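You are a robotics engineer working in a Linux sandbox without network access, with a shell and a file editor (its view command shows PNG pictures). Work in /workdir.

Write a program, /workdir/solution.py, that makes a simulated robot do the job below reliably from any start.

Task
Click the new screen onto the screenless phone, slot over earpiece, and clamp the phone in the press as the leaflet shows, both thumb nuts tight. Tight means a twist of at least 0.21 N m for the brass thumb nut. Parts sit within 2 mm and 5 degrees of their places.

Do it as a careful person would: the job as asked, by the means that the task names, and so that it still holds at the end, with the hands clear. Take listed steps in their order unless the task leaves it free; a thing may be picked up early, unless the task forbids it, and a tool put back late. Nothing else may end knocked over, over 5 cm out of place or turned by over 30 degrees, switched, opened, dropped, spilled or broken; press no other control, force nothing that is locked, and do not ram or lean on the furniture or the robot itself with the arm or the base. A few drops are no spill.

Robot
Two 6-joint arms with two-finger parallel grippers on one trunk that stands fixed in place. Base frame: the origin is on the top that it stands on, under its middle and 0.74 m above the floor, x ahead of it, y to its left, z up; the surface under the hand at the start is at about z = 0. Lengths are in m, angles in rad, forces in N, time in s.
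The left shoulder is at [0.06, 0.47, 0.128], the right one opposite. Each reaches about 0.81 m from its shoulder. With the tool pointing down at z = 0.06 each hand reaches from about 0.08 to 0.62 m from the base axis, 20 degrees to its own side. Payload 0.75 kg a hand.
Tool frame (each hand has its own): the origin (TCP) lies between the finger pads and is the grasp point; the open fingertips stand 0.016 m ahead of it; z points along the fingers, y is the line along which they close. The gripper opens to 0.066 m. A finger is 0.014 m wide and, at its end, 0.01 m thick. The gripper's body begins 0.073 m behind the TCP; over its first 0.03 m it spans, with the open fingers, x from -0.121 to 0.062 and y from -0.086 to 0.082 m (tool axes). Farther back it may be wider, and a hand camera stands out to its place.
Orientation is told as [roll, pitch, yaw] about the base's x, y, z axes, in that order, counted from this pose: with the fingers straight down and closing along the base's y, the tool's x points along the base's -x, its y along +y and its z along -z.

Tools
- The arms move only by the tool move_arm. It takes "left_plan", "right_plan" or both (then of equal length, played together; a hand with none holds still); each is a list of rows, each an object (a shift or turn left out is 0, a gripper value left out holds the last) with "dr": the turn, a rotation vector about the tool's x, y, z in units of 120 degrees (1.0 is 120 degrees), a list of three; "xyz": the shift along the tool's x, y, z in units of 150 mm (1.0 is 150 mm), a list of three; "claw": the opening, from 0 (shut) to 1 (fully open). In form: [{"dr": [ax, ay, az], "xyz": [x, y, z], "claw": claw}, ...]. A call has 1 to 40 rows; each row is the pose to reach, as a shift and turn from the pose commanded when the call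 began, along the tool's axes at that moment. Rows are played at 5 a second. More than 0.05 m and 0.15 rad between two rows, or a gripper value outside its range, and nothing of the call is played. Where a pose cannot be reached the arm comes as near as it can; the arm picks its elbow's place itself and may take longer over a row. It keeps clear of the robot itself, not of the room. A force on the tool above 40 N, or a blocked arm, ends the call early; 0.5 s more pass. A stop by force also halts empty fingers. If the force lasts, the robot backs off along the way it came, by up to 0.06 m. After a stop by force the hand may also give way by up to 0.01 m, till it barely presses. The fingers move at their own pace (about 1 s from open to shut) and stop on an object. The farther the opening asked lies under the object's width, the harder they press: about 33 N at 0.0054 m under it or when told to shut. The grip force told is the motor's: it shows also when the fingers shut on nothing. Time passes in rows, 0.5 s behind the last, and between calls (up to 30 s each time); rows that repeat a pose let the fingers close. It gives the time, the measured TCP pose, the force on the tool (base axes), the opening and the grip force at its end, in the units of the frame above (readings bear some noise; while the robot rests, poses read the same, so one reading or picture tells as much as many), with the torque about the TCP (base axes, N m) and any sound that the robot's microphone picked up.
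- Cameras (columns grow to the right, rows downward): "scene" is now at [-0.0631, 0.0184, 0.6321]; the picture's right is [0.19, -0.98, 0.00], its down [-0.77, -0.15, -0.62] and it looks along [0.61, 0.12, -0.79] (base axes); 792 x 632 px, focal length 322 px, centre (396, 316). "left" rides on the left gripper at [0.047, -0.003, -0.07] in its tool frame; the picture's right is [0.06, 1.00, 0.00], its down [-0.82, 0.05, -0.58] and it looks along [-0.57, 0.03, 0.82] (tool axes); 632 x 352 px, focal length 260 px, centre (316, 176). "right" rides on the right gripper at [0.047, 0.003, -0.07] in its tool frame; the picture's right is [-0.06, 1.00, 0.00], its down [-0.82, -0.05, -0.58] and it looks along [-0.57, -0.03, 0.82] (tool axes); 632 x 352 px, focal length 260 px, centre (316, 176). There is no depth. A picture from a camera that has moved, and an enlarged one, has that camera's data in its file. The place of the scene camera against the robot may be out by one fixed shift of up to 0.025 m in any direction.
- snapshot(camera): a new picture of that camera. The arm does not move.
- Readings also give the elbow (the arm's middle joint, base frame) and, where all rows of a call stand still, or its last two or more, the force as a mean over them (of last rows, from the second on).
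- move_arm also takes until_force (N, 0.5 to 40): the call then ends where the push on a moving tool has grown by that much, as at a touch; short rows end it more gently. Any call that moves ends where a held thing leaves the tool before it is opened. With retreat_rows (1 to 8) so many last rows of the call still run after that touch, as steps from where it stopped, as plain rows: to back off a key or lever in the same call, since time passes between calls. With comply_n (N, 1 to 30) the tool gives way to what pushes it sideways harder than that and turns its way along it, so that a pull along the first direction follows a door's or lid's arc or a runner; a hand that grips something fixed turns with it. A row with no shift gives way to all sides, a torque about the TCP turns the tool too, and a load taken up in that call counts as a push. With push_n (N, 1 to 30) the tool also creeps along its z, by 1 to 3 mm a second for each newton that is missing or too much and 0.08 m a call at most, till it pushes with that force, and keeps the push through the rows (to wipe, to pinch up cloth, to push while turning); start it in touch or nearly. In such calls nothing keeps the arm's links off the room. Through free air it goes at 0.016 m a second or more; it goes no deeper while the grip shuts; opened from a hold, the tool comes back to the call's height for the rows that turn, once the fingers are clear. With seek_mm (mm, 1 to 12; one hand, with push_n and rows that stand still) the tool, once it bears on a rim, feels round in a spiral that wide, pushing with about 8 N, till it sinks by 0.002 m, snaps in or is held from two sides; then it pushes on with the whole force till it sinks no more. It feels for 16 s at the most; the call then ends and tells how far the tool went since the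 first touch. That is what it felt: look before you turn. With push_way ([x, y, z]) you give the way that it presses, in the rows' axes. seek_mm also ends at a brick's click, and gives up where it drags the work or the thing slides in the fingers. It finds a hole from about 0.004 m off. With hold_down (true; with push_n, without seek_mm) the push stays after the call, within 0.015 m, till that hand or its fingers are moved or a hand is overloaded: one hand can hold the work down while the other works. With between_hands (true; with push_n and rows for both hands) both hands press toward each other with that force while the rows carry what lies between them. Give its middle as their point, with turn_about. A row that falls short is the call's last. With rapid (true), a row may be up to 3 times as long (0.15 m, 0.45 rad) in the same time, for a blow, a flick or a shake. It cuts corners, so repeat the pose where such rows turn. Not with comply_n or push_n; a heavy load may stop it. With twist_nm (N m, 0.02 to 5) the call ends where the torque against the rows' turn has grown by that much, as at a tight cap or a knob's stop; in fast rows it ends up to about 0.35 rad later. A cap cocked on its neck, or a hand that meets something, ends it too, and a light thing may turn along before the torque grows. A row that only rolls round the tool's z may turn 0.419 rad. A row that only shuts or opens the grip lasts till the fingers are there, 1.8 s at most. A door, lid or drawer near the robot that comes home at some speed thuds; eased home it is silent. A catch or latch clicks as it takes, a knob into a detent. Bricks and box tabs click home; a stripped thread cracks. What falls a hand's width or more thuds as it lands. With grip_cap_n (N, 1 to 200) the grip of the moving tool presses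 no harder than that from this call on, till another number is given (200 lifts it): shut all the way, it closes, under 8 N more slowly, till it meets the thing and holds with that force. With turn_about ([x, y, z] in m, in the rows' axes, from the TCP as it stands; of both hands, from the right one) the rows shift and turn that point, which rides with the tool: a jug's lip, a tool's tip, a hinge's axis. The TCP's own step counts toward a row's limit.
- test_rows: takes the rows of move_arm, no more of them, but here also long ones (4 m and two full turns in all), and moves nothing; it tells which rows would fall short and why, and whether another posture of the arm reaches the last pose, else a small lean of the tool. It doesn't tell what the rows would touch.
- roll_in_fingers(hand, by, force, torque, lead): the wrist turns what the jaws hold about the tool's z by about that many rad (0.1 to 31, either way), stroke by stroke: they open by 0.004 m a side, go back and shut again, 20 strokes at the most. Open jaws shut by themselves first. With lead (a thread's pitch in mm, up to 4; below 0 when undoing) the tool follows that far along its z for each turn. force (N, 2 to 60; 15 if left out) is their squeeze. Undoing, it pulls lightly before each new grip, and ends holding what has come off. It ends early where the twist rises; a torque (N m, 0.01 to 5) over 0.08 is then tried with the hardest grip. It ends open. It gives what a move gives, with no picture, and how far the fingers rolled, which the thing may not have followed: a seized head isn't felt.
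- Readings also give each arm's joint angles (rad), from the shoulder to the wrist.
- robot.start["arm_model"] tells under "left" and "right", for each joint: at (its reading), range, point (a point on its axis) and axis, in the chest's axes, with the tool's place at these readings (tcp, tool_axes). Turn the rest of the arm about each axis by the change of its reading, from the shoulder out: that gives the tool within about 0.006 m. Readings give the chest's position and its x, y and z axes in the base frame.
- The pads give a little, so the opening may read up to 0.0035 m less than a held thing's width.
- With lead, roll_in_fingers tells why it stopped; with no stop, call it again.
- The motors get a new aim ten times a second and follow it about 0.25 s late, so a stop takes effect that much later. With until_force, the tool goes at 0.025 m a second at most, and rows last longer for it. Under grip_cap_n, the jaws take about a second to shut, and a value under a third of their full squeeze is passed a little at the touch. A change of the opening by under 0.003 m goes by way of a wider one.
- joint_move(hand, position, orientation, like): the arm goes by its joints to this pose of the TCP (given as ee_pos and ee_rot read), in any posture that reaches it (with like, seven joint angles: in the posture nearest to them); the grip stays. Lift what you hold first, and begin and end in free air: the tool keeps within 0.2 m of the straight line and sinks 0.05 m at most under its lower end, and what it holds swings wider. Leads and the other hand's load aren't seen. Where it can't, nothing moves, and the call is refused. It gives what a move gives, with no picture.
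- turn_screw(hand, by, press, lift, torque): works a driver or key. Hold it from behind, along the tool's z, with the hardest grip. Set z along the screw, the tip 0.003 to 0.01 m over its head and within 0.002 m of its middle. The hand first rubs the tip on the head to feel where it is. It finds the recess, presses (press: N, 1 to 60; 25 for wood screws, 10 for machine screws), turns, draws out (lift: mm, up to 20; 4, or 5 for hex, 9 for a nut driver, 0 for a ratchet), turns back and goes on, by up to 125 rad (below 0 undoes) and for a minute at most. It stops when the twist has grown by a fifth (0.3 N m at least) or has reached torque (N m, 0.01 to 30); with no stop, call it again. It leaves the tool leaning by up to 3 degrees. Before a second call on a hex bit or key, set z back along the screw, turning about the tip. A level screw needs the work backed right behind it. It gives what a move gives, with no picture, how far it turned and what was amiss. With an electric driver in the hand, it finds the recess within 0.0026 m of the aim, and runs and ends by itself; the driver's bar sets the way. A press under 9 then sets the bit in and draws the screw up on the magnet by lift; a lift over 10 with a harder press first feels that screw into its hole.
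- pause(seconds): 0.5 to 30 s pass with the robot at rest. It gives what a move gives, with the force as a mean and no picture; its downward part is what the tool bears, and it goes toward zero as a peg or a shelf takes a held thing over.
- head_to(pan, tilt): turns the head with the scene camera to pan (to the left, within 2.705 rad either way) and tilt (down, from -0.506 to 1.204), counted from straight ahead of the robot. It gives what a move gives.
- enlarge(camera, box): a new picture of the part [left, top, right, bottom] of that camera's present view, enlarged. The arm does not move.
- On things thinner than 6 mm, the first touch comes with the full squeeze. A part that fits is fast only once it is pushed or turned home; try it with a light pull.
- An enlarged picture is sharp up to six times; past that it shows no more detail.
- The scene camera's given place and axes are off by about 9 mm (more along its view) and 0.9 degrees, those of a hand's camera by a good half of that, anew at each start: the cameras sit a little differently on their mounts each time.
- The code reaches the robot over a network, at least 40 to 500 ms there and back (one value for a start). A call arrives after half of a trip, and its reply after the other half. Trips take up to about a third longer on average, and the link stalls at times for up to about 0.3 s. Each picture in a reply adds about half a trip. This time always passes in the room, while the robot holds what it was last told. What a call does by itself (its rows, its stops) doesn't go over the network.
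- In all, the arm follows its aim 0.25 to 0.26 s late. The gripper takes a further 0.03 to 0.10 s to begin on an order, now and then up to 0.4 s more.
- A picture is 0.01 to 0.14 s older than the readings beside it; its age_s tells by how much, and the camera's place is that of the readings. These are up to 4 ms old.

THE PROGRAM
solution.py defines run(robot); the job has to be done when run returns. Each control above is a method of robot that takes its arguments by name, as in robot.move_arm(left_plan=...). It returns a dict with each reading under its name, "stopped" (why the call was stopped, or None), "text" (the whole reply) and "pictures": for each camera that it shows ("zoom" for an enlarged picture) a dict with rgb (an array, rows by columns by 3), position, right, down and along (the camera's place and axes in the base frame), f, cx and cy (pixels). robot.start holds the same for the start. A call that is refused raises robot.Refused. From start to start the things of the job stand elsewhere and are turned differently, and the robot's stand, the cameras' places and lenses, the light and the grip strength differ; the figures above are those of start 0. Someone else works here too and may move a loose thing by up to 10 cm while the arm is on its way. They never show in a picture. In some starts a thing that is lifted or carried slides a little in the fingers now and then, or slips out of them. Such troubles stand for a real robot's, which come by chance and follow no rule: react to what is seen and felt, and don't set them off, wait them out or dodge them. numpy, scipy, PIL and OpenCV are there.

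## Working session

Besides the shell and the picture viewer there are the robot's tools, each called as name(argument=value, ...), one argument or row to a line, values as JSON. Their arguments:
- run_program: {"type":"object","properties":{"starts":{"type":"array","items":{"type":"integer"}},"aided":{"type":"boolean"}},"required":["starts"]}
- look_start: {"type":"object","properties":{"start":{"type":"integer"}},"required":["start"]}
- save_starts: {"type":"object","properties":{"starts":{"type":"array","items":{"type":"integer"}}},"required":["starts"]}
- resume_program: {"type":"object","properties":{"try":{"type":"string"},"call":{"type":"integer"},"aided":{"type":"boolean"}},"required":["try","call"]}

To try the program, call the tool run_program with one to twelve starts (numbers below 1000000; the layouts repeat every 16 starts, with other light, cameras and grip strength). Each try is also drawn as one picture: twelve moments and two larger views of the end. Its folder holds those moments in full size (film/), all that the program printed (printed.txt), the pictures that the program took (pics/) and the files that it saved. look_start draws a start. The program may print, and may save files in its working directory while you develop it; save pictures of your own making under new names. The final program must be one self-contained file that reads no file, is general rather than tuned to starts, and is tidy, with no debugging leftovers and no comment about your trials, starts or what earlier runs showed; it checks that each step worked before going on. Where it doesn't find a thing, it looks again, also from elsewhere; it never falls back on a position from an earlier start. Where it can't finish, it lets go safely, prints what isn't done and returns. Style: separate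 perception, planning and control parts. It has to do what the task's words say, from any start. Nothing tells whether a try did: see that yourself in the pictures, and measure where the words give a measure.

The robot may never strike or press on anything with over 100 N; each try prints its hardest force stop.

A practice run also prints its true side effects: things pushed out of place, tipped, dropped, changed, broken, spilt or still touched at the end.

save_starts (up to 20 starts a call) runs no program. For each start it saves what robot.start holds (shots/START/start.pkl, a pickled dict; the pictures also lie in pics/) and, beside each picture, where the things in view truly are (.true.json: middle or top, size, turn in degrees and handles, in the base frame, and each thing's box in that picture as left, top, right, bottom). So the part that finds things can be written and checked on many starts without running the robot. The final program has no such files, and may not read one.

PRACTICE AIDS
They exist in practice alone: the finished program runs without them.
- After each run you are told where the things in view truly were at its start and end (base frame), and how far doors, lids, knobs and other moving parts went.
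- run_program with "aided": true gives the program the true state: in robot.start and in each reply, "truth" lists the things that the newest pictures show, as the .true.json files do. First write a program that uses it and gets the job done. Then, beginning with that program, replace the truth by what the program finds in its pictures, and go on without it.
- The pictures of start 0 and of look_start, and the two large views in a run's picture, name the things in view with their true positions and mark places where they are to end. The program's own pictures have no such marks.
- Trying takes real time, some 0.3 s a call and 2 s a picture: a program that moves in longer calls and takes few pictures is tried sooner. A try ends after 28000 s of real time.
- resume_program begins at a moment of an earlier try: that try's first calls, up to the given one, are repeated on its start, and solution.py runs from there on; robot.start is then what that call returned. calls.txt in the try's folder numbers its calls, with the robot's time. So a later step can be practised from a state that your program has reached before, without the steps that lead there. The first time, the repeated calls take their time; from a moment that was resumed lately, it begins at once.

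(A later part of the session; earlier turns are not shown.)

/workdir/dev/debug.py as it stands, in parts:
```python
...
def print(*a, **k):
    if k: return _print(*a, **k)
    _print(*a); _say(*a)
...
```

```bash
cd /workdir && sed -n 361,700p src/g_job.py
```

```text
        return False

    def lies_well(self, part, move):
        """Whether a part can be taken as it lies, though no arm reaches both it and its seat."""
        return move is None and self.planner.best(part, [part.world]) is not None and tilt_of(part.world) < 2 * DEG

    def install(self, part, seat):
        """Bring a part to the pose seat(). After a trouble, begin again from wherever it has got to."""
        missed = []
        for _ in range(self.ATTEMPTS):
            lost = part not in self.bench.known
            if lost:
                self.locate(part)
            source = part.world
            self.origins.setdefault(part, source)
            try:
                if lost:
                    self.inspect(part, seat())
                if self.see_home(part, seat()) or self.attempt(part, seat, missed):
                    self.bench.stack.append(part)
                    return
            except Trouble as trouble:
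                print('Trying again: %s.' % trouble)
                self.back_out(part, source)
        raise Trouble('the %s does not come to its place' % part.name)

    def take_out(self, part):
        """Take a part off the press, by a grip that spares the one below: to where it lay, or else to a bare spot."""
        goals = alike(part, self.origins[part])
        self.bench.stack.remove(part)
        for _ in range(4):
            try:
                move = self.planner.best(part, goals) or self.planner.relay(part, goals)
                self.put_aside(part, move and move._replace(grasp=raised(move.grasp, 2.5 * MM), scrapes=False))
            except Trouble as trouble:
                print('Trying again: %s.' % trouble)
                self.back_out(part, goals[0])
            self.locate(part)
            if not self.bench.press.tops(part.world[None, :3, 3]).any():
                return
        raise Trouble('the %s does not come off the press' % part.name)


class Turner:
    """Runs the nuts down their studs and tightens them, by strokes of the wrist."""

    STROKE, STEP, FINE_STEP = 4.7, 0.27, 0.08
    LAPS = 2 * [1.2] + [0.4] + 21 * [0.8] + 20 * [1.6]
    WRIST_STIFFNESS, WRIST_PLAY = 8.5, 0.006
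    BEARING, TIGHT, FIRM = 0.17, 0.28, 0.345
    ROOM, SEEN_DOWN = 0.6 * MM, 3 * MM
    OPENING = 38 * MM

    def __init__(self, bench, planner, handler):
        self.bench, self.planner, self.handler, self.clicked = bench, planner, handler, handler.clicked

    def on_stud(self, k, height):
        return level_over(self.bench.press, height) @ pose((k * STUD_X, 0, 0))

    def stand_upright(self, nut, height):
        nut.local = self.on_stud(np.sign(apply(inv(self.bench.press.world), nut.world[:3, 3])[0]), height)

    def seen_height(self, arm, nut):
        """How high the pictures show a nut above the plate."""
        counted = nut.local
        for _ in range(3):
            if self.bench.sight_nut(arm, nut):
                height, nut.local = nut.world[2, 3] - PLATE_TOP, counted
                return height
            arm.go(raised(arm.hand.world, 12 * MM) @ pose(turn=(0, 0, 0.4)))
        raise Trouble('a nut is not on its stud')

    def centre_on(self, arm, nut, tolerance):
        """Set the wrist's own axis on the nut's, however the wrist is rolled."""
        goal = apply(self.planner.turner(nut)[1], (0, 0, 13 * MM))

        def miss(q):
            T = arm.true_pose(q * (np.arange(6) != ROLL))
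            return np.r_[(apply(T, (0, 0, 13 * MM)) - goal) * (1, 1, 0.65), 0.04 * T[:2, 2]]

        arm.settle(miss, lambda m: np.abs(m).max() < tolerance, 4)

    def go_to(self, nut, look):
        """Bring open fingers round a nut on its stud."""
        arm, T = self.planner.turner(nut)
        if norm((arm.hand.world - T)[:3, 3]) > 5 * MM:
            self.handler.make_room_for(arm)
            arm.travel(raised(T, 25 * MM), claw=40 * MM / FULL_GAP)
            if look:
                self.seen_height(arm, nut)
            arm.go(raised(T, 20 * MM), T, stride=7 * MM)
        self.centre_on(arm, nut, 0.9 * MM)
        return arm

    def take_hold(self, arm, nut):
        arm.grip(0)
        demand(self.handler.holds(arm, nut), 'the fingers missed a nut')

    def twist(self, arm):
        """The twist on the nut, from the wrist's reading and from how far it trails its aim."""
        return (arm.reply[arm.side + '_torque'][2] + self.WRIST_STIFFNESS * (arm.roll_lag - self.WRIST_PLAY)) / 2

    def spin(self, arm, nut, angle):
        """Turn a free nut, clockwise or back. Tells whether it ran all the way."""
        count = int(np.ceil(abs(angle) / self.STROKE))
        end, free = angle / count / 2, True
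        for _ in range(count):
            if free:
                arm.roll_to(-end, self.OPENING)
                self.centre_on(arm, nut, 1.3 * MM)
                self.take_hold(arm, nut)
                free = arm.roll_to(end, twist_nm=0.2 if angle > 0 else 0.7)
                nut.local = raised(nut.local, -(arm.wound + end) * THREAD_LEAD)
        arm.roll_to(0, self.OPENING)
        return free

    def run_down(self, nut):
        """Run a nut that lies on its thread down until it is just short of the plate."""
        start = HANDLING['nut'].seat
        self.stand_upright(nut, start if nut.world[2, 3] > start - 2 * MM else nut.world[2, 3])
        for lap in range(4):
            arm = self.go_to(nut, look=not lap)
            free = self.spin(arm, nut, max(nut.world[2, 3] - PLATE_TOP - self.ROOM, 0.1 * MM) / THREAD_LEAD)
            height = self.seen_height(arm, nut)
            if height < self.SEEN_DOWN:
                self.stand_upright(nut, PLATE_TOP + self.ROOM)
                return
            self.stand_upright(nut, PLATE_TOP + height - 1.6 * MM)
            if not free:
                self.spin(self.go_to(nut, look=False), nut, -np.pi)
        raise Trouble('a nut does not run down')

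    def run_up(self, nut):
        """Undo a nut until it lies loose on its thread."""
        loose, height = HANDLING['nut'].seat - PLATE_TOP, 0.0
        for _ in range(3):
            arm = self.go_to(nut, look=False)
            self.stand_upright(nut, PLATE_TOP + height)
            self.spin(arm, nut, (height - loose - 2 * MM) / THREAD_LEAD)
            self.stand_upright(nut, PLATE_TOP + loose)
            height = self.seen_height(arm, nut)
            if height > loose - 1.5 * MM:
                return
        raise Trouble('a nut does not come undone')

    def is_firm(self, twists):
        """Whether a nut withstands all that is asked, or all that the fingers give: they skip and catch again."""
        peak = int(np.argmax(twists[:-1] or [0]))
        skipped = twists[peak] > max(self.TIGHT, min(twists[peak:]) + 0.15)
        return twists[-1] > (twists[peak] - 0.06 if skipped else self.FIRM)

    def turn_on(self, nut, angle, look):
        """Turn a nut on in steps, fine ones once it bears, and no further if the screen pops. Gives its twist."""
        arm = self.go_to(nut, look)
        aim, twists, bears = -angle / 2, [0.0], False
        arm.roll_to(aim)
        self.take_hold(arm, nut)
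        held = self.clicked()
        while not self.is_firm(twists) and aim < angle / 2 + (0.5 if bears else -0.1) and self.clicked() >= held:
            aim += self.FINE_STEP if bears else min(self.STEP, angle / 2 - aim)
            arm.roll_to(aim)
            twists.append(self.twist(arm))
            bears = max(twists) > self.BEARING
        if bears:
            arm.roll_to(arm.wound)
        arm.grip(self.OPENING)
        return max(twists) if self.is_firm(twists) else twists[-1]

    def tighten(self, nuts):
        """Turn the nuts by turns until each withstands the twist after the other. Gives their last twists.

        A nut that gets ahead tips the plate, and the screen pops. Then the other one catches up first.
        """
        nut, ahead, tight, look = nuts[0], None, [], False
        for visit, lap in enumerate(self.LAPS):
            held = self.clicked()
            try:
                twist = self.turn_on(nut, lap, look or visit % 16 > 13)
                tight, look = tight + [twist] if twist > self.TIGHT else [], False
            except Trouble as trouble:
                print('Trying again: %s.' % trouble)
                self.handler.open_hands(nut)
                self.handler.make_room_for(None)
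                tight, look = [], True
            if len(tight) == 3:
                return tight[1:]
            ahead = None if self.clicked() or tight else nut if held else ahead
            nut = next(other for other in nuts if other is not (ahead or nut))
        raise Trouble('a nut does not come tight')


class Job:
    """The steps of the leaflet."""

    def __init__(self, robot):
        self.robot, self.sounds = robot, []
        self.arms = [Arm(robot, side, self.sounds) for side in ('left', 'right')]
        self.bench = Bench(robot, self.arms)
        self.planner = Planner(self.bench, self.arms)
        self.handler = Handler(self.arms, self.bench, self.planner, self.clicked)
        self.turner = Turner(self.bench, self.planner, self.handler)

    def show_press_to(self, arm):
        """Tells whether an arm's camera finds the press, from one of two places."""
        (x, y), side = self.bench.press.world[:2, 3], np.sign(arm.chain.shoulder[1])
        self.handler.make_room_for(arm)
        for beside, height in ((0.13, 0.16), (0.09, 0.2)):
            arm.travel(flat(x, y + side * beside, height, -side * np.pi / 2) @ DOWN)
            if self.bench.align_with_arm(arm):
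                return True
        return False

    def get_ready(self):
        self.handler.make_room_for(None)
        self.bench.survey()
        demand(sum(self.show_press_to(arm) for arm in self.arms), 'the hand cameras do not find the press')

    def lay_on(self, part, below, turn=0.0):
        self.handler.install(part, lambda: level_over(below, HANDLING[part.name].seat) @ flat(0, 0, 0, turn))

    def fit_mould(self):
        self.lay_on(self.bench.mould, self.bench.press)

    def fit_phone(self):
        """The earpiece goes to the left, as on the leaflet."""
        mould = self.bench.mould
        self.lay_on(self.bench.phone, mould, 0 if np.sin(yaw_of(mould.world)) < 0 else np.pi)

    def lay_screen(self):
        self.lay_on(self.bench.screen, self.bench.phone)

    def clicked(self):
        return [sound for sound in self.sounds if sound in ('snap', 'pop')][-1:] == ['snap']

    def click_screen(self):
        """Press in the middle and at the ends. A screen that does not click then is caught on the phone's rim."""
        screen = self.bench.screen
        for _ in range(6):
            try:
                for along in (0, 35 * MM, -35 * MM):
                    self.handler.press_on(screen, along, self.clicked)
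                    if self.clicked():
                        return
                self.handler.slide(screen, level_over(self.bench.phone, HANDLING['screen'].seat))
            except Trouble as trouble:
                print('While pressing on the screen: %s.' % trouble)
            if self.clicked():
                return
            print('Trying again: the screen does not click.')
            self.bench.forget(screen)
            self.lay_screen()
        raise Trouble('the screen does not click')

    def fit_pad(self):
        self.lay_on(self.bench.pad, self.bench.press)

    def fit_plate(self):
        self.lay_on(self.bench.plate, self.bench.press)

    def pair_nuts(self):
        """Each nut with the stud that it is brought to most easily."""
        for nut in self.bench.nuts:
            if nut not in self.bench.known:
                self.handler.locate(nut)

        def cost(nut, k):
            move = self.planner.best(nut, alike(nut, self.turner.on_stud(k, HANDLING['nut'].seat)))
            return 20 if move is None else move.cost

        return min((list(zip(self.bench.nuts, sides)) for sides in ((1, -1), (-1, 1))),
                   key=lambda pairs: sum(cost(*pair) for pair in pairs))

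    def fit_nut(self, nut, k):
        for _ in range(3):
            self.handler.install(nut, lambda: self.turner.on_stud(k, HANDLING['nut'].seat))
            try:
                return self.turner.run_down(nut)
            except Trouble as trouble:
                print('Trying again: %s.' % trouble)
                self.handler.back_out(nut, nut.world)
        raise Trouble('a nut does not run down')

    def fit_nuts(self):
        for nut, k in self.pair_nuts():
            self.fit_nut(nut, k)

    def top_down(self, parts):
        return [body for body in reversed(self.bench.stack) if body in parts]

    def open_press(self):
        bench = self.bench
        for part in self.top_down(bench.nuts + [bench.plate, bench.pad]):
            if part in bench.nuts:
                self.turner.run_up(part)
            self.handler.take_out(part)

    def tighten_nuts(self):
        """Uneven pressure can unclick the screen and shift it. Then the press is opened and the screen clicked anew."""
        twists = self.turner.tighten(self.top_down(self.bench.nuts))
        for _ in range(2):
            if not self.clicked():
                print('Trying again: the screen has come loose.')
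                for step in (self.open_press, self.click_screen, self.fit_pad, self.fit_plate, self.fit_nuts):
                    step()
                twists = self.turner.tighten(self.top_down(self.bench.nuts))
        demand(self.clicked(), 'the screen has come loose')
        print('The screen is on and clamped. The nuts withstood %.2f and %.2f N m.' % tuple(twists))

    def steps(self):
        return [('look at the bench', self.get_ready), ('put the mould on the studs', self.fit_mould),
                ('lay the phone in the mould', self.fit_phone), ('lay the screen on the phone', self.lay_screen),
                ('click the screen on', self.click_screen), ('lay the pad on', self.fit_pad),
                ('lay the plate on', self.fit_plate), ('run the nuts down', self.fit_nuts),
                ('tighten the nuts', self.tighten_nuts)]

    def withdraw(self):
        """Open the fingers and take the hands away."""
        for arm in self.arms:
            try:
                if not arm.parked:
                    arm.grip(max(arm.gap + 7 * MM, 40 * MM))
                arm.park()
            except Trouble as trouble:
                print('While withdrawing: %s.' % trouble)


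def run(robot):
    job = Job(robot)
    steps = job.steps()
    for k, (_, step) in enumerate(steps):
        try:
            step()
        except (Trouble, robot.Refused) as trouble:
            print('Stopped: %s. Not done: %s.' % (trouble, ', '.join(name for name, _ in steps[k:])))
            break
    job.withdraw()
```

run_program(
  starts=[628,629,630,631,632,633,634,635,636,637],
)

```text
start 628: the program ran to its end; ended at 595 s after 408 calls; force stops 0; side effects: none; picture: runs/058_start628/film.png
truly, at the start (base frame, m): green phone mould middle [0.128, 0.184, 0.006], turned -170.0 degrees; screenless pink phone middle [0.209, -0.165, 0.018], turned -64.0 degrees; black press pad middle [0.344, 0.474, 0.018], turned -72.0 degrees; red pressure plate middle [0.422, 0.5, 0.019], turned -72.0 degrees; new white screen middle [0.286, -0.127, 0.015], turned -64.0 degrees; brass thumb nut middle [0.397, 0.147, 0.008], turned -31.0 degrees; brass thumb nut middle [0.473, 0.085, 0.008], turned -144.0 degrees; grey press mat middle [0.342, 0.474, 0.007], turned -72.0 degrees; grey screen mat middle [0.288, -0.15, 0.007], turned -64.0 degrees
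truly, at the end (base frame, m): green phone mould middle [0.319, 0.16, 0.02], turned 90.0 degrees; screenless pink phone middle [0.319, 0.16, 0.025], turned -90.0 degrees; black press pad middle [0.319, 0.159, 0.033], turned -90.0 degrees; red pressure plate middle [0.32, 0.16, 0.042], turned -90.0 degrees; new white screen middle [0.319, 0.16, 0.029], turned -90.0 degrees; brass thumb nut middle [0.32, 0.244, 0.055], turned 38.0 degrees; brass thumb nut middle [0.32, 0.076, 0.055], turned -64.0 degrees; grey press mat middle [0.342, 0.474, 0.007], turned -72.0 degrees; grey screen mat middle [0.288, -0.15, 0.007], turned -64.0 degrees; screen press leaflet middle [0.645, 0.231, 0.133], turned -93.0 degrees
The screen is on and clamped. The nuts withstood 0.35 and 0.35 N m.

start 629: the program ran to its end; ended at 720 s after 446 calls; force stops 0; side effects: none; picture: runs/058_start629/film.png
truly, at the start (base frame, m): green phone mould middle [0.105, 0.168, 0.006], turned -68.0 degrees; screenless pink phone middle [0.29, -0.305, 0.018], turned -83.0 degrees; black press pad middle [0.291, 0.292, 0.018], turned -112.0 degrees; red pressure plate middle [0.367, 0.262, 0.019], turned -112.0 degrees; new white screen middle [0.375, -0.294, 0.015], turned -83.0 degrees; brass thumb nut middle [0.178, -0.062, 0.008], turned 52.0 degrees; brass thumb nut middle [0.466, 0.022, 0.008], turned 164.0 degrees; grey press mat middle [0.289, 0.293, 0.007], turned -112.0 degrees; grey screen mat middle [0.37, -0.317, 0.007], turned -83.0 degrees; screen press leaflet middle [0.647, -0.027, 0.133], turned -95.0 degrees
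truly, at the end (base frame, m): green phone mould middle [0.321, -0.041, 0.02], turned -90.0 degrees; screenless pink phone middle [0.32, -0.041, 0.025], turned -90.0 degrees; black press pad middle [0.32, -0.04, 0.033], turned -90.0 degrees; red pressure plate middle [0.32, -0.039, 0.042], turned -90.0 degrees; new white screen middle [0.32, -0.041, 0.028], turned -90.0 degrees; brass thumb nut middle [0.32, -0.124, 0.055], turned -111.0 degrees; brass thumb nut middle [0.32, 0.044, 0.055], turned 52.0 degrees; grey screen mat middle [0.37, -0.317, 0.007], turned -83.0 degrees; grey press mat middle [0.289, 0.293, 0.007], turned -112.0 degrees
The screen is on and clamped. The nuts withstood 0.35 and 0.39 N m.

start 630: the program ran to its end; ended at 798 s after 461 calls; force stops 0; side effects: none; picture: runs/058_start630/film.png
truly, at the start (base frame, m): green phone mould middle [0.283, 0.144, 0.014], turned -180.0 degrees; screenless pink phone middle [0.211, -0.224, 0.018], turned -112.0 degrees; black press pad middle [0.353, 0.338, 0.018], turned -104.0 degrees; red pressure plate middle [0.433, 0.319, 0.019], turned -104.0 degrees; new white screen middle [0.291, -0.256, 0.015], turned -112.0 degrees; brass thumb nut middle [0.511, -0.029, 0.008], turned 33.0 degrees; brass thumb nut middle [0.442, 0.045, 0.008], turned -119.0 degrees; grey press mat middle [0.351, 0.339, 0.007], turned -104.0 degrees; grey screen mat middle [0.275, -0.274, 0.007], turned -112.0 degrees; screen press leaflet middle [0.657, -0.039, 0.133], turned -89.0 degrees
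truly, at the end (base frame, m): green phone mould middle [0.32, 0.01, 0.02], turned 90.0 degrees; screenless pink phone middle [0.32, 0.01, 0.025], turned -90.0 degrees; black press pad middle [0.321, 0.01, 0.033], turned -90.0 degrees; red pressure plate middle [0.321, 0.009, 0.042], turned -90.0 degrees; new white screen middle [0.32, 0.01, 0.028], turned -90.0 degrees; brass thumb nut middle [0.32, -0.074, 0.055], turned -4.0 degrees; brass thumb nut middle [0.32, 0.094, 0.055], turned 77.0 degrees; grey press mat middle [0.351, 0.339, 0.007], turned -104.0 degrees; grey screen mat middle [0.275, -0.274, 0.007], turned -112.0 degrees
The screen is on and clamped. The nuts withstood 0.36 and 0.36 N m.

start 631: the program ran to its end; ended at 801 s after 435 calls; force stops 0; side effects: none; picture: runs/058_start631/film.png
truly, at the start (base frame, m): green phone mould middle [0.155, 0.086, 0.009], turned 81.0 degrees; screenless pink phone middle [0.251, -0.288, 0.018], turned -82.0 degrees; black press pad middle [0.265, 0.285, 0.018], turned -76.0 degrees; red pressure plate middle [0.345, 0.305, 0.019], turned -76.0 degrees; new white screen middle [0.336, -0.276, 0.015], turned -82.0 degrees; brass thumb nut middle [0.154, -0.057, 0.008], turned -56.0 degrees; brass thumb nut middle [0.425, -0.017, 0.008], turned 54.0 degrees; grey press mat middle [0.263, 0.284, 0.007], turned -76.0 degrees; grey screen mat middle [0.331, -0.299, 0.007], turned -82.0 degrees; screen press leaflet middle [0.61, -0.057, 0.133], turned -86.0 degrees
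truly, at the end (base frame, m): green phone mould middle [0.32, 0.01, 0.02], turned 90.0 degrees; screenless pink phone middle [0.32, 0.01, 0.025], turned -90.0 degrees; black press pad middle [0.321, 0.01, 0.033], turned -90.0 degrees; red pressure plate middle [0.32, 0.01, 0.042], turned -90.0 degrees; new white screen middle [0.32, 0.01, 0.028], turned -90.0 degrees; brass thumb nut middle [0.32, 0.094, 0.055], turned -141.0 degrees; brass thumb nut middle [0.32, -0.074, 0.055], turned 16.0 degrees; grey screen mat middle [0.331, -0.299, 0.007], turned -82.0 degrees; grey press mat middle [0.263, 0.284, 0.007], turned -76.0 degrees
The screen is on and clamped. The nuts withstood 0.34 and 0.36 N m.

start 632: the program ran to its end; ended at 898 s after 537 calls; force stops 0; side effects: none; picture: runs/058_start632/film.png
truly, at the start (base frame, m): green phone mould middle [0.155, 0.051, 0.006], turned 80.0 degrees; screenless pink phone middle [0.154, -0.228, 0.018], turned -100.0 degrees; black press pad middle [0.268, 0.329, 0.018], turned -89.0 degrees; red pressure plate middle [0.35, 0.33, 0.019], turned -89.0 degrees; new white screen middle [0.238, -0.243, 0.015], turned -100.0 degrees; brass thumb nut middle [0.391, -0.007, 0.008], turned -86.0 degrees; brass thumb nut middle [0.43, 0.07, 0.008], turned -136.0 degrees; grey press mat middle [0.266, 0.329, 0.007], turned -89.0 degrees; grey screen mat middle [0.227, -0.263, 0.007], turned -100.0 degrees; screen press leaflet middle [0.602, -0.057, 0.133], turned -87.0 degrees
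truly, at the end (base frame, m): green phone mould middle [0.27, 0.01, 0.02], turned 90.0 degrees; screenless pink phone middle [0.269, 0.009, 0.025], turned -90.0 degrees; black press pad middle [0.27, 0.01, 0.033], turned -90.0 degrees; red pressure plate middle [0.27, 0.01, 0.042], turned -90.0 degrees; new white screen middle [0.269, 0.009, 0.029], turned -90.0 degrees; brass thumb nut middle [0.27, -0.074, 0.055], turned -126.0 degrees; brass thumb nut middle [0.27, 0.094, 0.055], turned 91.0 degrees; grey press mat middle [0.266, 0.329, 0.007], turned -89.0 degrees; grey screen mat middle [0.227, -0.263, 0.007], turned -100.0 degrees
Trying again: the mould is not where it was.
Trying again: the left arm was stopped in row 8 (left hand): the held thing left the tool.
Trying again: the right arm was stopped in row 8 (right hand): the held thing left the tool.
Trying again: the right arm was stopped in row 9 (right hand): the held thing left the tool.
Trying again: the right arm was stopped in row 9 (right hand): the held thing left the tool.
Trying again: the plate is not to be seen in the press.
The screen is on and clamped. The nuts withstood 0.35 and 0.48 N m.

start 633: the program ran to its end; ended at 887 s after 437 calls; force stops 0; side effects: none; picture: runs/058_start633/film.png
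truly, at the start (base frame, m): green phone mould middle [0.208, 0.275, 0.014], turned 35.0 degrees; screenless pink phone middle [0.2, -0.3, 0.018], turned -102.0 degrees; black press pad middle [0.367, 0.248, 0.018], turned -97.0 degrees; red pressure plate middle [0.449, 0.239, 0.019], turned -97.0 degrees; new white screen middle [0.284, -0.318, 0.015], turned -102.0 degrees; brass thumb nut middle [0.194, -0.404, 0.012], turned 74.0 degrees; brass thumb nut middle [0.225, -0.118, 0.008], turned 58.0 degrees; grey press mat middle [0.365, 0.248, 0.007], turned -97.0 degrees; grey screen mat middle [0.271, -0.338, 0.007], turned -102.0 degrees; screen press leaflet middle [0.641, 0.045, 0.133], turned -83.0 degrees
truly, at the end (base frame, m): green phone mould middle [0.321, -0.04, 0.02], turned 90.0 degrees; screenless pink phone middle [0.321, -0.039, 0.025], turned -90.0 degrees; black press pad middle [0.32, -0.04, 0.033], turned -90.0 degrees; red pressure plate middle [0.32, -0.039, 0.042], turned -90.0 degrees; new white screen middle [0.321, -0.039, 0.028], turned -90.0 degrees; brass thumb nut middle [0.32, 0.044, 0.055], turned -144.0 degrees; brass thumb nut middle [0.32, -0.124, 0.055], turned -42.0 degrees; grey screen mat middle [0.271, -0.338, 0.007], turned -102.0 degrees; grey press mat middle [0.365, 0.248, 0.007], turned -97.0 degrees
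The screen is on and clamped. The nuts withstood 0.37 and 0.35 N m.

start 634: the program ran to its end; ended at 810 s after 497 calls; force stops 0; side effects: none; picture: runs/058_start634/film.png
truly, at the start (base frame, m): green phone mould middle [0.255, 0.185, 0.016], turned 4.0 degrees; screenless pink phone middle [0.169, -0.178, 0.018], turned -111.0 degrees; black press pad middle [0.347, 0.371, 0.018], turned -100.0 degrees; red pressure plate middle [0.428, 0.358, 0.019], turned -100.0 degrees; new white screen middle [0.249, -0.209, 0.015], turned -111.0 degrees; brass thumb nut middle [0.415, 0.117, 0.008], turned -27.0 degrees; brass thumb nut middle [0.426, -0.16, 0.008], turned 171.0 degrees; grey screen mat middle [0.234, -0.227, 0.007], turned -111.0 degrees; grey press mat middle [0.345, 0.372, 0.007], turned -100.0 degrees; screen press leaflet middle [0.632, 0.032, 0.133], turned -94.0 degrees
truly, at the end (base frame, m): green phone mould middle [0.32, 0.061, 0.02], turned -90.0 degrees; screenless pink phone middle [0.321, 0.061, 0.025], turned -90.0 degrees; black press pad middle [0.32, 0.059, 0.033], turned -90.0 degrees; red pressure plate middle [0.321, 0.059, 0.042], turned -90.0 degrees; new white screen middle [0.321, 0.061, 0.028], turned -90.0 degrees; brass thumb nut middle [0.32, 0.144, 0.055], turned -116.0 degrees; brass thumb nut middle [0.32, -0.024, 0.055], turned 106.0 degrees; grey press mat middle [0.345, 0.372, 0.007], turned -100.0 degrees; grey screen mat middle [0.234, -0.227, 0.007], turned -111.0 degrees
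Trying again: the nut is not where it was.
The screen is on and clamped. The nuts withstood 0.37 and 0.37 N m.

start 635: the program ran to its end; ended at 814 s after 472 calls; force stops 0; side effects: none; picture: runs/058_start635/film.png
truly, at the start (base frame, m): green phone mould middle [0.345, -0.065, 0.02], turned 139.0 degrees; screenless pink phone middle [0.216, -0.298, 0.018], turned -97.0 degrees; black press pad middle [0.292, 0.269, 0.018], turned -82.0 degrees; red pressure plate middle [0.373, 0.28, 0.019], turned -82.0 degrees; new white screen middle [0.301, -0.309, 0.015], turned -97.0 degrees; brass thumb nut middle [0.442, 0.062, 0.008], turned -99.0 degrees; brass thumb nut middle [0.517, -0.26, 0.008], turned -77.0 degrees; screen press leaflet middle [0.618, 0.032, 0.133], turned -103.0 degrees; grey screen mat middle [0.29, -0.33, 0.007], turned -97.0 degrees; grey press mat middle [0.29, 0.269, 0.007], turned -82.0 degrees
truly, at the end (base frame, m): green phone mould middle [0.321, -0.04, 0.02], turned 90.0 degrees; screenless pink phone middle [0.321, -0.04, 0.025], turned -90.0 degrees; black press pad middle [0.32, -0.039, 0.033], turned -90.0 degrees; red pressure plate middle [0.32, -0.04, 0.042], turned -90.0 degrees; new white screen middle [0.321, -0.04, 0.028], turned -90.0 degrees; brass thumb nut middle [0.32, 0.044, 0.055], turned 178.0 degrees; brass thumb nut middle [0.32, -0.124, 0.055], turned 82.0 degrees; grey screen mat middle [0.29, -0.33, 0.007], turned -97.0 degrees; grey press mat middle [0.29, 0.269, 0.007], turned -82.0 degrees
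Trying again: the fingers find no room beside the mould.
The screen is on and clamped. The nuts withstood 0.40 and 0.36 N m.

start 636: the program ran to its end; ended at 1025 s after 501 calls; force stops 0; side effects: none; picture: runs/058_start636/film.png
truly, at the start (base frame, m): green phone mould middle [0.182, 0.28, 0.014], turned 62.0 degrees; screenless pink phone middle [0.221, -0.282, 0.018], turned -62.0 degrees; black press pad middle [0.318, 0.263, 0.018], turned -107.0 degrees; red pressure plate middle [0.397, 0.239, 0.019], turned -107.0 degrees; new white screen middle [0.297, -0.242, 0.015], turned -62.0 degrees; brass thumb nut middle [0.414, -0.282, 0.012], turned 45.0 degrees; brass thumb nut middle [0.31, -0.342, 0.012], turned 93.0 degrees; grey screen mat middle [0.301, -0.265, 0.007], turned -62.0 degrees; grey press mat middle [0.316, 0.264, 0.007], turned -107.0 degrees; screen press leaflet middle [0.61, 0.027, 0.133], turned -90.0 degrees
truly, at the end (base frame, m): green phone mould middle [0.27, 0.01, 0.02], turned 90.0 degrees; screenless pink phone middle [0.27, 0.01, 0.025], turned -90.0 degrees; black press pad middle [0.27, 0.009, 0.033], turned -90.0 degrees; red pressure plate middle [0.269, 0.01, 0.042], turned -90.0 degrees; new white screen middle [0.27, 0.01, 0.028], turned -90.0 degrees; brass thumb nut middle [0.27, 0.094, 0.055], turned -38.0 degrees; brass thumb nut middle [0.27, -0.074, 0.055], turned -1.0 degrees; grey screen mat middle [0.301, -0.265, 0.007], turned -62.0 degrees; grey press mat middle [0.317, 0.263, 0.007], turned -107.0 degrees
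Trying again: the right arm was stopped in row 10 (right hand): the held thing left the tool.
Trying again: the left arm was stopped in row 12 (left hand): the held thing left the tool.
The screen is on and clamped. The nuts withstood 0.35 and 0.32 N m.

start 637: the program ran to its end; ended at 687 s after 392 calls; force stops 0; side effects: none; picture: runs/058_start637/film.png
truly, at the start (base frame, m): green phone mould middle [0.084, 0.23, 0.015], turned -150.0 degrees; screenless pink phone middle [0.149, -0.255, 0.018], turned -76.0 degrees; black press pad middle [0.262, 0.291, 0.018], turned -105.0 degrees; red pressure plate middle [0.342, 0.27, 0.019], turned -105.0 degrees; new white screen middle [0.232, -0.234, 0.015], turned -76.0 degrees; brass thumb nut middle [0.396, 0.048, 0.008], turned -173.0 degrees; brass thumb nut middle [0.363, -0.009, 0.008], turned 33.0 degrees; grey press mat middle [0.26, 0.292, 0.007], turned -105.0 degrees; screen press leaflet middle [0.573, -0.028, 0.133], turned -88.0 degrees; grey screen mat middle [0.23, -0.257, 0.007], turned -76.0 degrees
truly, at the end (base frame, m): green phone mould middle [0.27, 0.01, 0.02], turned -90.0 degrees; screenless pink phone middle [0.27, 0.009, 0.025], turned -90.0 degrees; black press pad middle [0.271, 0.009, 0.033], turned -90.0 degrees; red pressure plate middle [0.27, 0.009, 0.042], turned -90.0 degrees; new white screen middle [0.27, 0.009, 0.028], turned -90.0 degrees; brass thumb nut middle [0.27, 0.094, 0.055], turned 47.0 degrees; brass thumb nut middle [0.27, -0.074, 0.055], turned -8.0 degrees; grey press mat middle [0.261, 0.292, 0.007], turned -105.0 degrees; grey screen mat middle [0.23, -0.257, 0.007], turned -76.0 degrees
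The screen is on and clamped. The nuts withstood 0.35 and 0.39 N m.
```

```bash
cd /workdir && cat src/*.py | cmp - solution.py && echo "solution == final build" && ls runs | tail -12 && ls runs/058_start632
```

```text
solution == final build
057_start626
057_start627
058_start628
058_start629
058_start630
058_start631
058_start632
058_start633
058_start634
058_start635
058_start636
058_start637
calls.txt
film
film.png
pics
printed.txt
solution.py
```

View /workdir/runs/058_start632/film.png

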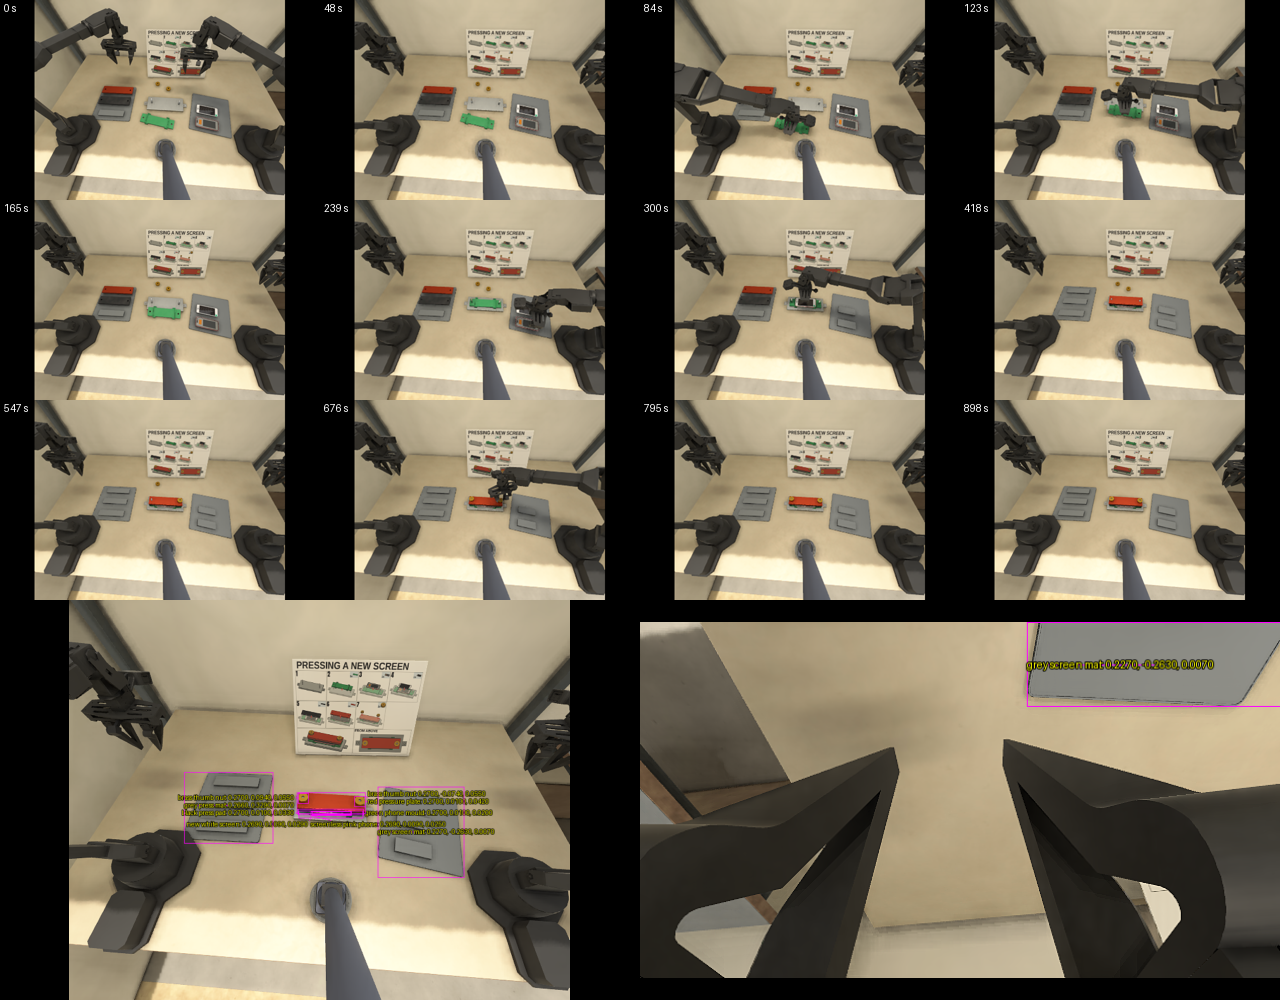

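```bash
cd /workdir && ls runs/058_start632/film | head -20; head -c 1500 runs/058_start632/calls.txt; echo; grep -n -i "left the tool" runs/058_start63[26]/calls.txt | cut -c1-260; for r in runs/058_start6*; do echo $r $(grep -c -i thud $r/calls.txt) $(grep -o -i -E "snap\b|pop\b|crack" $r/calls.txt | tr '\n' ' '); done
```

```text
00_0s.png
01_48s.png
02_84s.png
03_123s.png
04_165s.png
05_239s.png
06_300s.png
07_418s.png
08_547s.png
09_676s.png
10_795s.png
11_898s.png
1 2.4 s joint_move
2 4.3 s joint_move
3 4.4 s snapshot
4 5.0 s enlarge
5 6.3 s enlarge
6 8.0 s enlarge
7 9.3 s enlarge
8 16.7 s enlarge
9 19.2 s enlarge
10 20.6 s enlarge
11 21.3 s enlarge
12 27.1 s move_arm
13 27.1 s snapshot
14 35.1 s move_arm
15 36.0 s joint_move
16 41.1 s move_arm
17 41.2 s snapshot
18 48.2 s move_arm
19 49.1 s joint_move
20 55.0 s move_arm
21 55.1 s snapshot
22 57.2 s move_arm
23 57.3 s snapshot
24 58.5 s move_arm
25 64.6 s move_arm
26 65.5 s joint_move
27 65.6 s snapshot
28 66.3 s enlarge
29 73.0 s move_arm
30 73.0 s snapshot
31 73.2 s enlarge
32 76.9 s move_arm
33 77.0 s snapshot
34 79.2 s move_arm
35 79.3 s snapshot
36 81.0 s move_arm
37 82.6 s move_arm
38 84.3 s move_arm
39 87.9 s move_arm
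40 88.0 s snapshot
41 90.8 s move_arm
42 91.6 s joint_move
43 93.2 s move_arm
44 98.9 s move_arm
45 99.8 s joint_move
46 99.9 s snapshot
47 100.8 s enlarge
48 109.0 s move_arm
49 109.0 s snapshot
50 109.2 s enlarge
51 112.4 s move_arm
52 112.5 s snapshot
53 114.6 s move_arm
54 114.7 s snapshot
55 116.4 s move_arm
56 118.0 s move_arm
57 119.8 s move_arm
58 122.5 s move_arm
59 123.3 s joint_move
60 124.9 s move_arm
61 131.1 s move_arm
62 131.9 s joint_move
63 132.0 s snapshot
64 133.3 s enlarge
65 140.7 s move_arm
66 140.8 s snapshot
67 140.9 s enlarge
68 144.7 s move_arm
69 144.8 s snapshot
70 147.0 s move_arm
71 147.1 s snapshot
72 148.8 s move_arm
73 150.4 s move_arm
74 151.2 s move_arm
75 152.9 s move_arm
76 155.4 s move_arm
77 156.2 s joint_move
78 157.9 s move_
runs/058_start628 0
runs/058_start629 0
runs/058_start630 0
runs/058_start631 0
runs/058_start632 0
runs/058_start633 0
runs/058_start634 0
runs/058_start635 0
runs/058_start636 0
runs/058_start637 0
```

```bash
cd /workdir && python3 - <<'E'
from PIL import Image, ImageDraw
import glob
tiles=[]
for r in sorted(glob.glob('runs/058_start6*')):
    fs=sorted(glob.glob(r+'/film/*.png'))
    print(r, len(fs), fs[-3:])
E
```

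```text
runs/058_start628 12 ['runs/058_start628/film/09_386s.png', 'runs/058_start628/film/10_505s.png', 'runs/058_start628/film/11_595s.png']
runs/058_start629 12 ['runs/058_start629/film/09_469s.png', 'runs/058_start629/film/10_648s.png', 'runs/058_start629/film/11_720s.png']
runs/058_start630 12 ['runs/058_start630/film/09_569s.png', 'runs/058_start630/film/10_742s.png', 'runs/058_start630/film/11_798s.png']
runs/058_start631 12 ['runs/058_start631/film/09_565s.png', 'runs/058_start631/film/10_741s.png', 'runs/058_start631/film/11_801s.png']
runs/058_start632 12 ['runs/058_start632/film/09_676s.png', 'runs/058_start632/film/10_795s.png', 'runs/058_start632/film/11_898s.png']
runs/058_start633 12 ['runs/058_start633/film/09_709s.png', 'runs/058_start633/film/10_790s.png', 'runs/058_start633/film/11_887s.png']
runs/058_start634 12 ['runs/058_start634/film/09_629s.png', 'runs/058_start634/film/10_702s.png', 'runs/058_start634/film/11_810s.png']
runs/058_start635 12 ['runs/058_start635/film/09_619s.png', 'runs/058_start635/film/10_732s.png', 'runs/058_start635/film/11_814s.png']
runs/058_start636 12 ['runs/058_start636/film/09_781s.png', 'runs/058_start636/film/10_918s.png', 'runs/058_start636/film/11_1025s.png']
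runs/058_start637 12 ['runs/058_start637/film/09_423s.png', 'runs/058_start637/film/10_562s.png', 'runs/058_start637/film/11_687s.png']
```

```bash
cd /workdir && python3 - <<'E'
from PIL import Image, ImageDraw
import glob
rs=sorted(glob.glob('runs/058_start6*'))
W,H=520,300
out=Image.new('RGB',(W*3,H*4))
for k,r in enumerate(rs):
    f=sorted(glob.glob(r+'/film/*.png'))[-1]
    im=Image.open(f).convert('RGB'); w,h=im.size
    t=im.crop((int(w*0.0),int(h*0.12),int(w*1.0),int(h*0.12+w*H/W))).resize((W,H),Image.LANCZOS)
    ImageDraw.Draw(t).text((5,5),r[-3:],fill=(255,0,0))
    out.paste(t,((k%3)*W,(k//3)*H))
out.save('/tmp/ends058.png')
E
```

```text
(no output)
```

View /tmp/ends058.png

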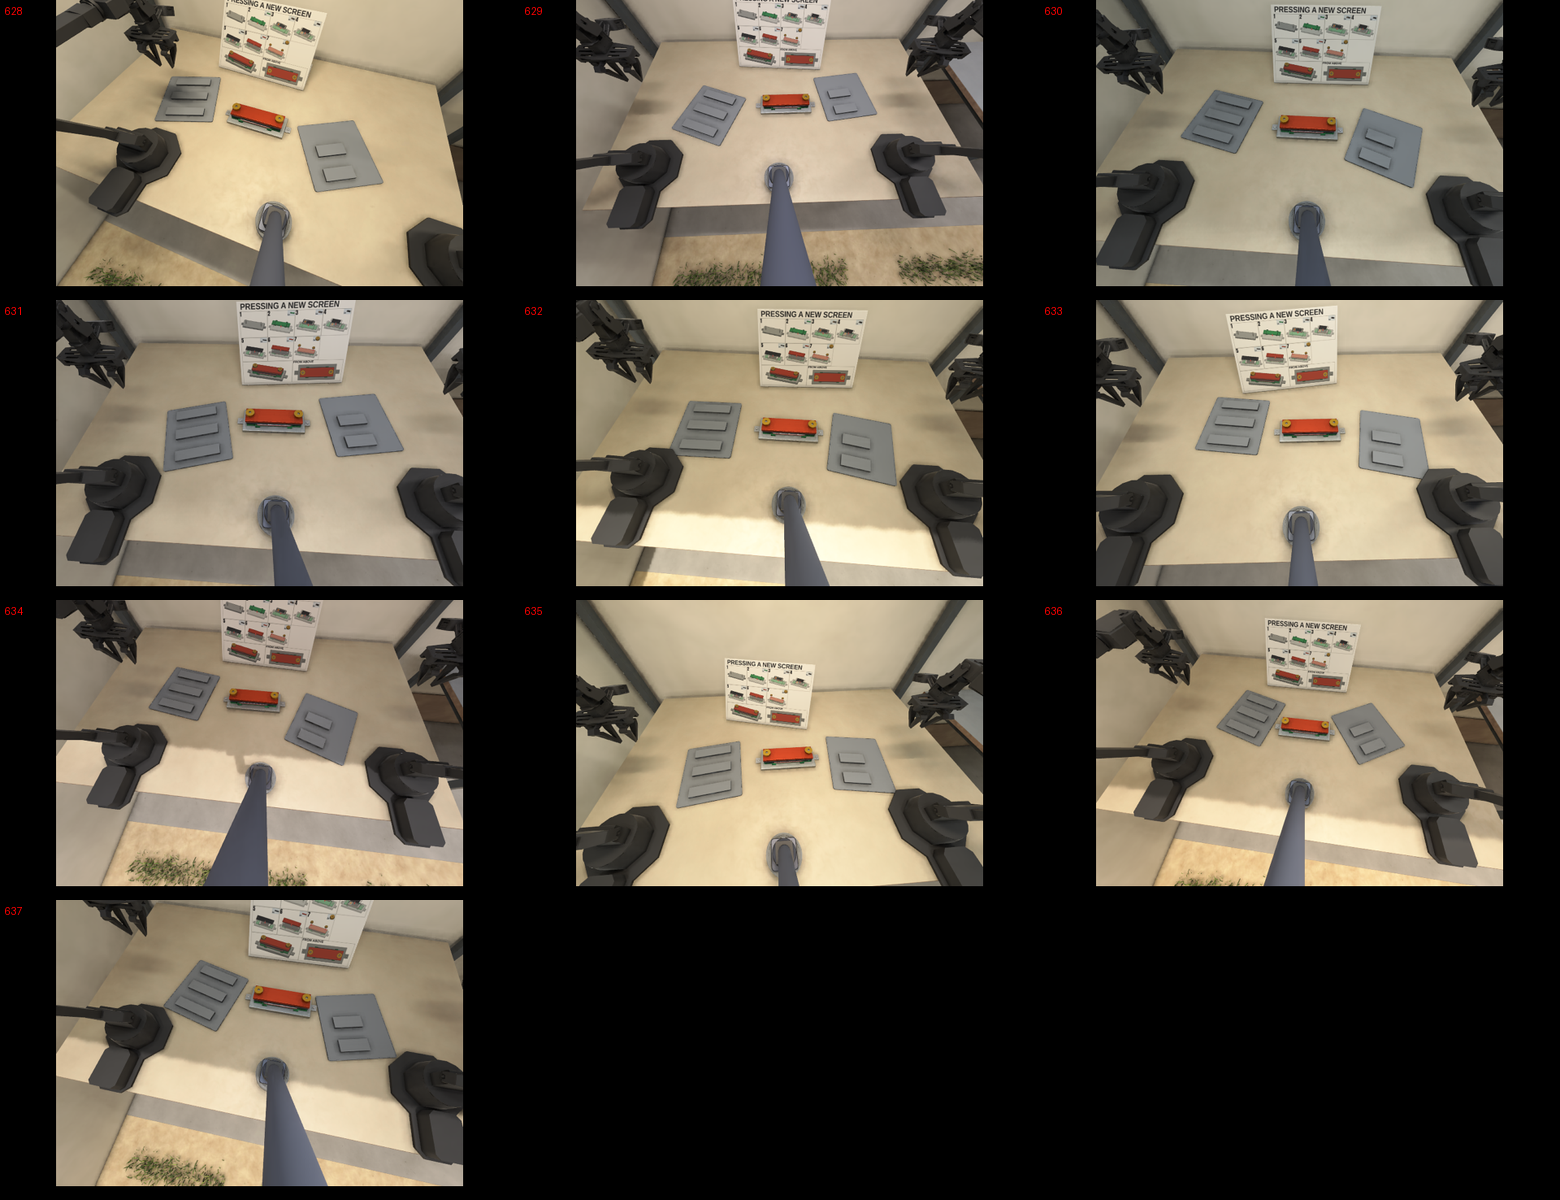

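View /workdir/runs/058_start636/film.png

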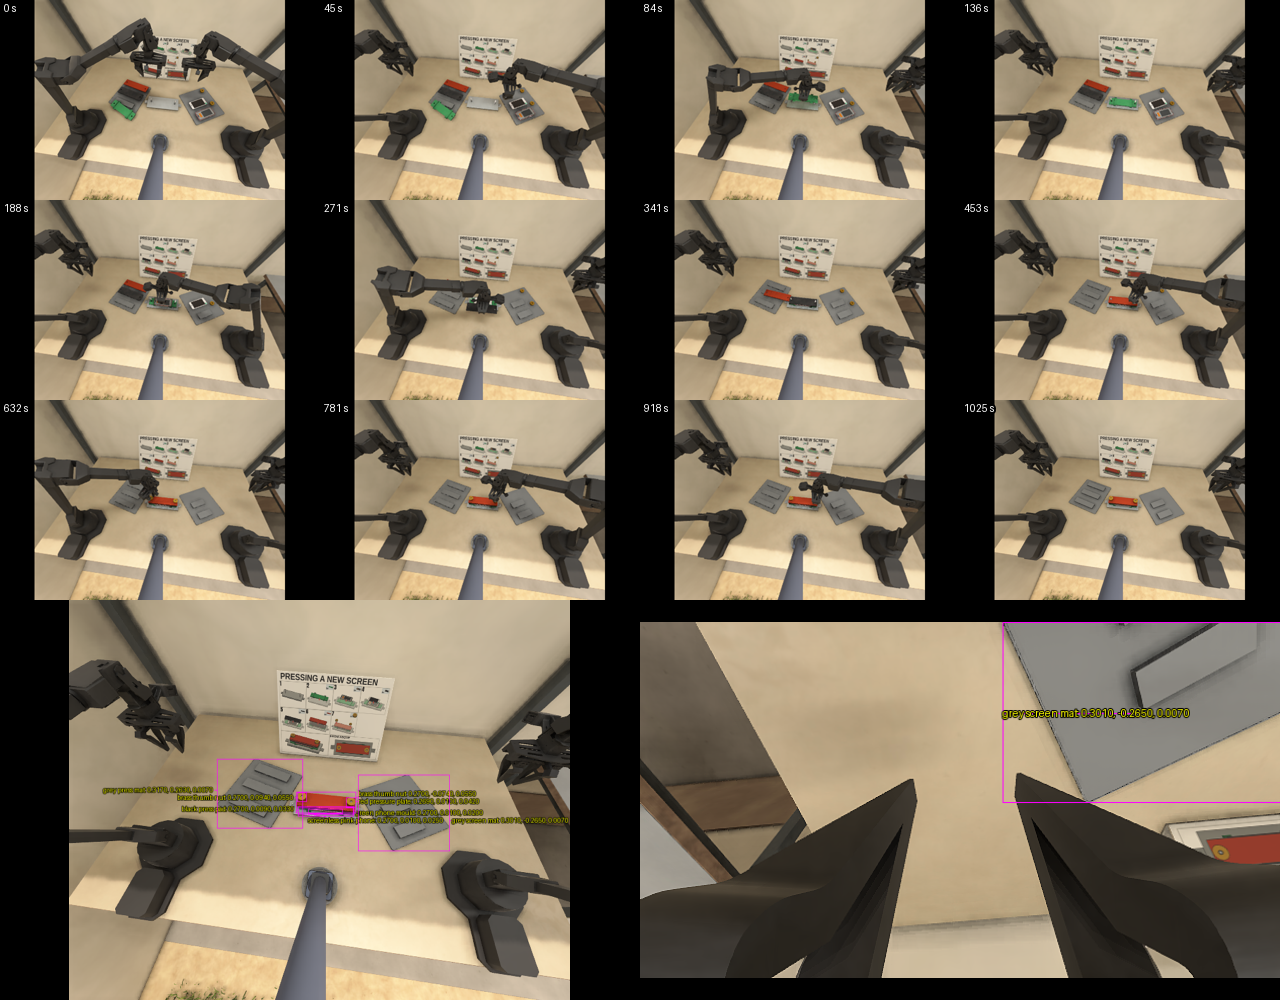

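```bash
cd /workdir && cmp solution.py runs/058_start637/solution.py && echo "same as tested" ; echo "--- imports / file access / leftovers"; grep -n -E "^(import|from) " solution.py; grep -n -E "open\(|imread|imwrite|np\.(load|save)|pickle|truth|RESUME|LAST\b|TODO|debug|trial|start [0-9]" solution.py; echo "--- prints"; grep -n "print(" solution.py; echo "--- comments"; grep -n "#" solution.py | grep -v "=====" ; awk 'length>120' solution.py | wc -l; echo "--- printed"; for r in runs/058_start6*; do echo "$r: $(grep -c 'left the tool' $r/printed.txt) slips; $(tail -1 $r/printed.txt)"; done
```

```text
same as tested
--- imports / file access / leftovers
7:import re
8:from collections import namedtuple
9:from functools import lru_cache, partial
10:from itertools import product
11:from operator import itemgetter
13:import cv2
14:import numpy as np
15:from scipy.spatial import ConvexHull
16:from scipy.spatial.transform import Rotation
635:    def search(self, blurs=(5.0, 2.5, 1.2), trials=3000):
645:            for reach, count in ((width, 2 * trials), (blur, trials)):
--- prints
2048:                    print('While putting the %s back: %s.' % (part.name, trouble))
2182:                print('Trying again: %s.' % trouble)
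2195:                print('Trying again: %s.' % trouble)
2340:                print('Trying again: %s.' % trouble)
2405:                print('While pressing on the screen: %s.' % trouble)
2408:            print('Trying again: the screen does not click.')
2438:                print('Trying again: %s.' % trouble)
2461:                print('Trying again: the screen has come loose.')
2466:        print('The screen is on and clamped. The nuts withstood %.2f and %.2f N m.' % tuple(twists))
2483:                print('While withdrawing: %s.' % trouble)
2493:            print('Stopped: %s. Not done: %s.' % (trouble, ', '.join(name for name, _ in steps[k:])))
--- comments
24:# Geometry
404:# Perception
870:    # ----- pictures -----
885:    # ----- finding things from afar -----
1040:    # ----- measuring from nearby -----
1157:# Control
1284:    # ----- readings -----
1321:    # ----- moves -----
1512:# Planning
1517:# Of each part in the press: how high its underside lies when it is seated and when it enters its guide,
1518:# and how high the things under the fingertips stand. Then how far the fingertips should reach below its
1519:# underside for a firm hold, how closely it must be lined up, and its weight (N).
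1801:# The job
1855:    # ----- picking up -----
1930:    # ----- putting down -----
2058:    # ----- pressing -----
2115:    # ----- parts that have gone astray -----
2133:    # ----- whole moves -----
0
--- printed
runs/058_start628: 0 slips; The screen is on and clamped. The nuts withstood 0.35 and 0.35 N m.
runs/058_start629: 0 slips; The screen is on and clamped. The nuts withstood 0.35 and 0.39 N m.
runs/058_start630: 0 slips; The screen is on and clamped. The nuts withstood 0.36 and 0.36 N m.
runs/058_start631: 0 slips; The screen is on and clamped. The nuts withstood 0.34 and 0.36 N m.
runs/058_start632: 4 slips; The screen is on and clamped. The nuts withstood 0.35 and 0.48 N m.
runs/058_start633: 0 slips; The screen is on and clamped. The nuts withstood 0.37 and 0.35 N m.
runs/058_start634: 0 slips; The screen is on and clamped. The nuts withstood 0.37 and 0.37 N m.
runs/058_start635: 0 slips; The screen is on and clamped. The nuts withstood 0.40 and 0.36 N m.
runs/058_start636: 2 slips; The screen is on and clamped. The nuts withstood 0.35 and 0.32 N m.
runs/058_start637: 0 slips; The screen is on and clamped. The nuts withstood 0.35 and 0.39 N m.
```

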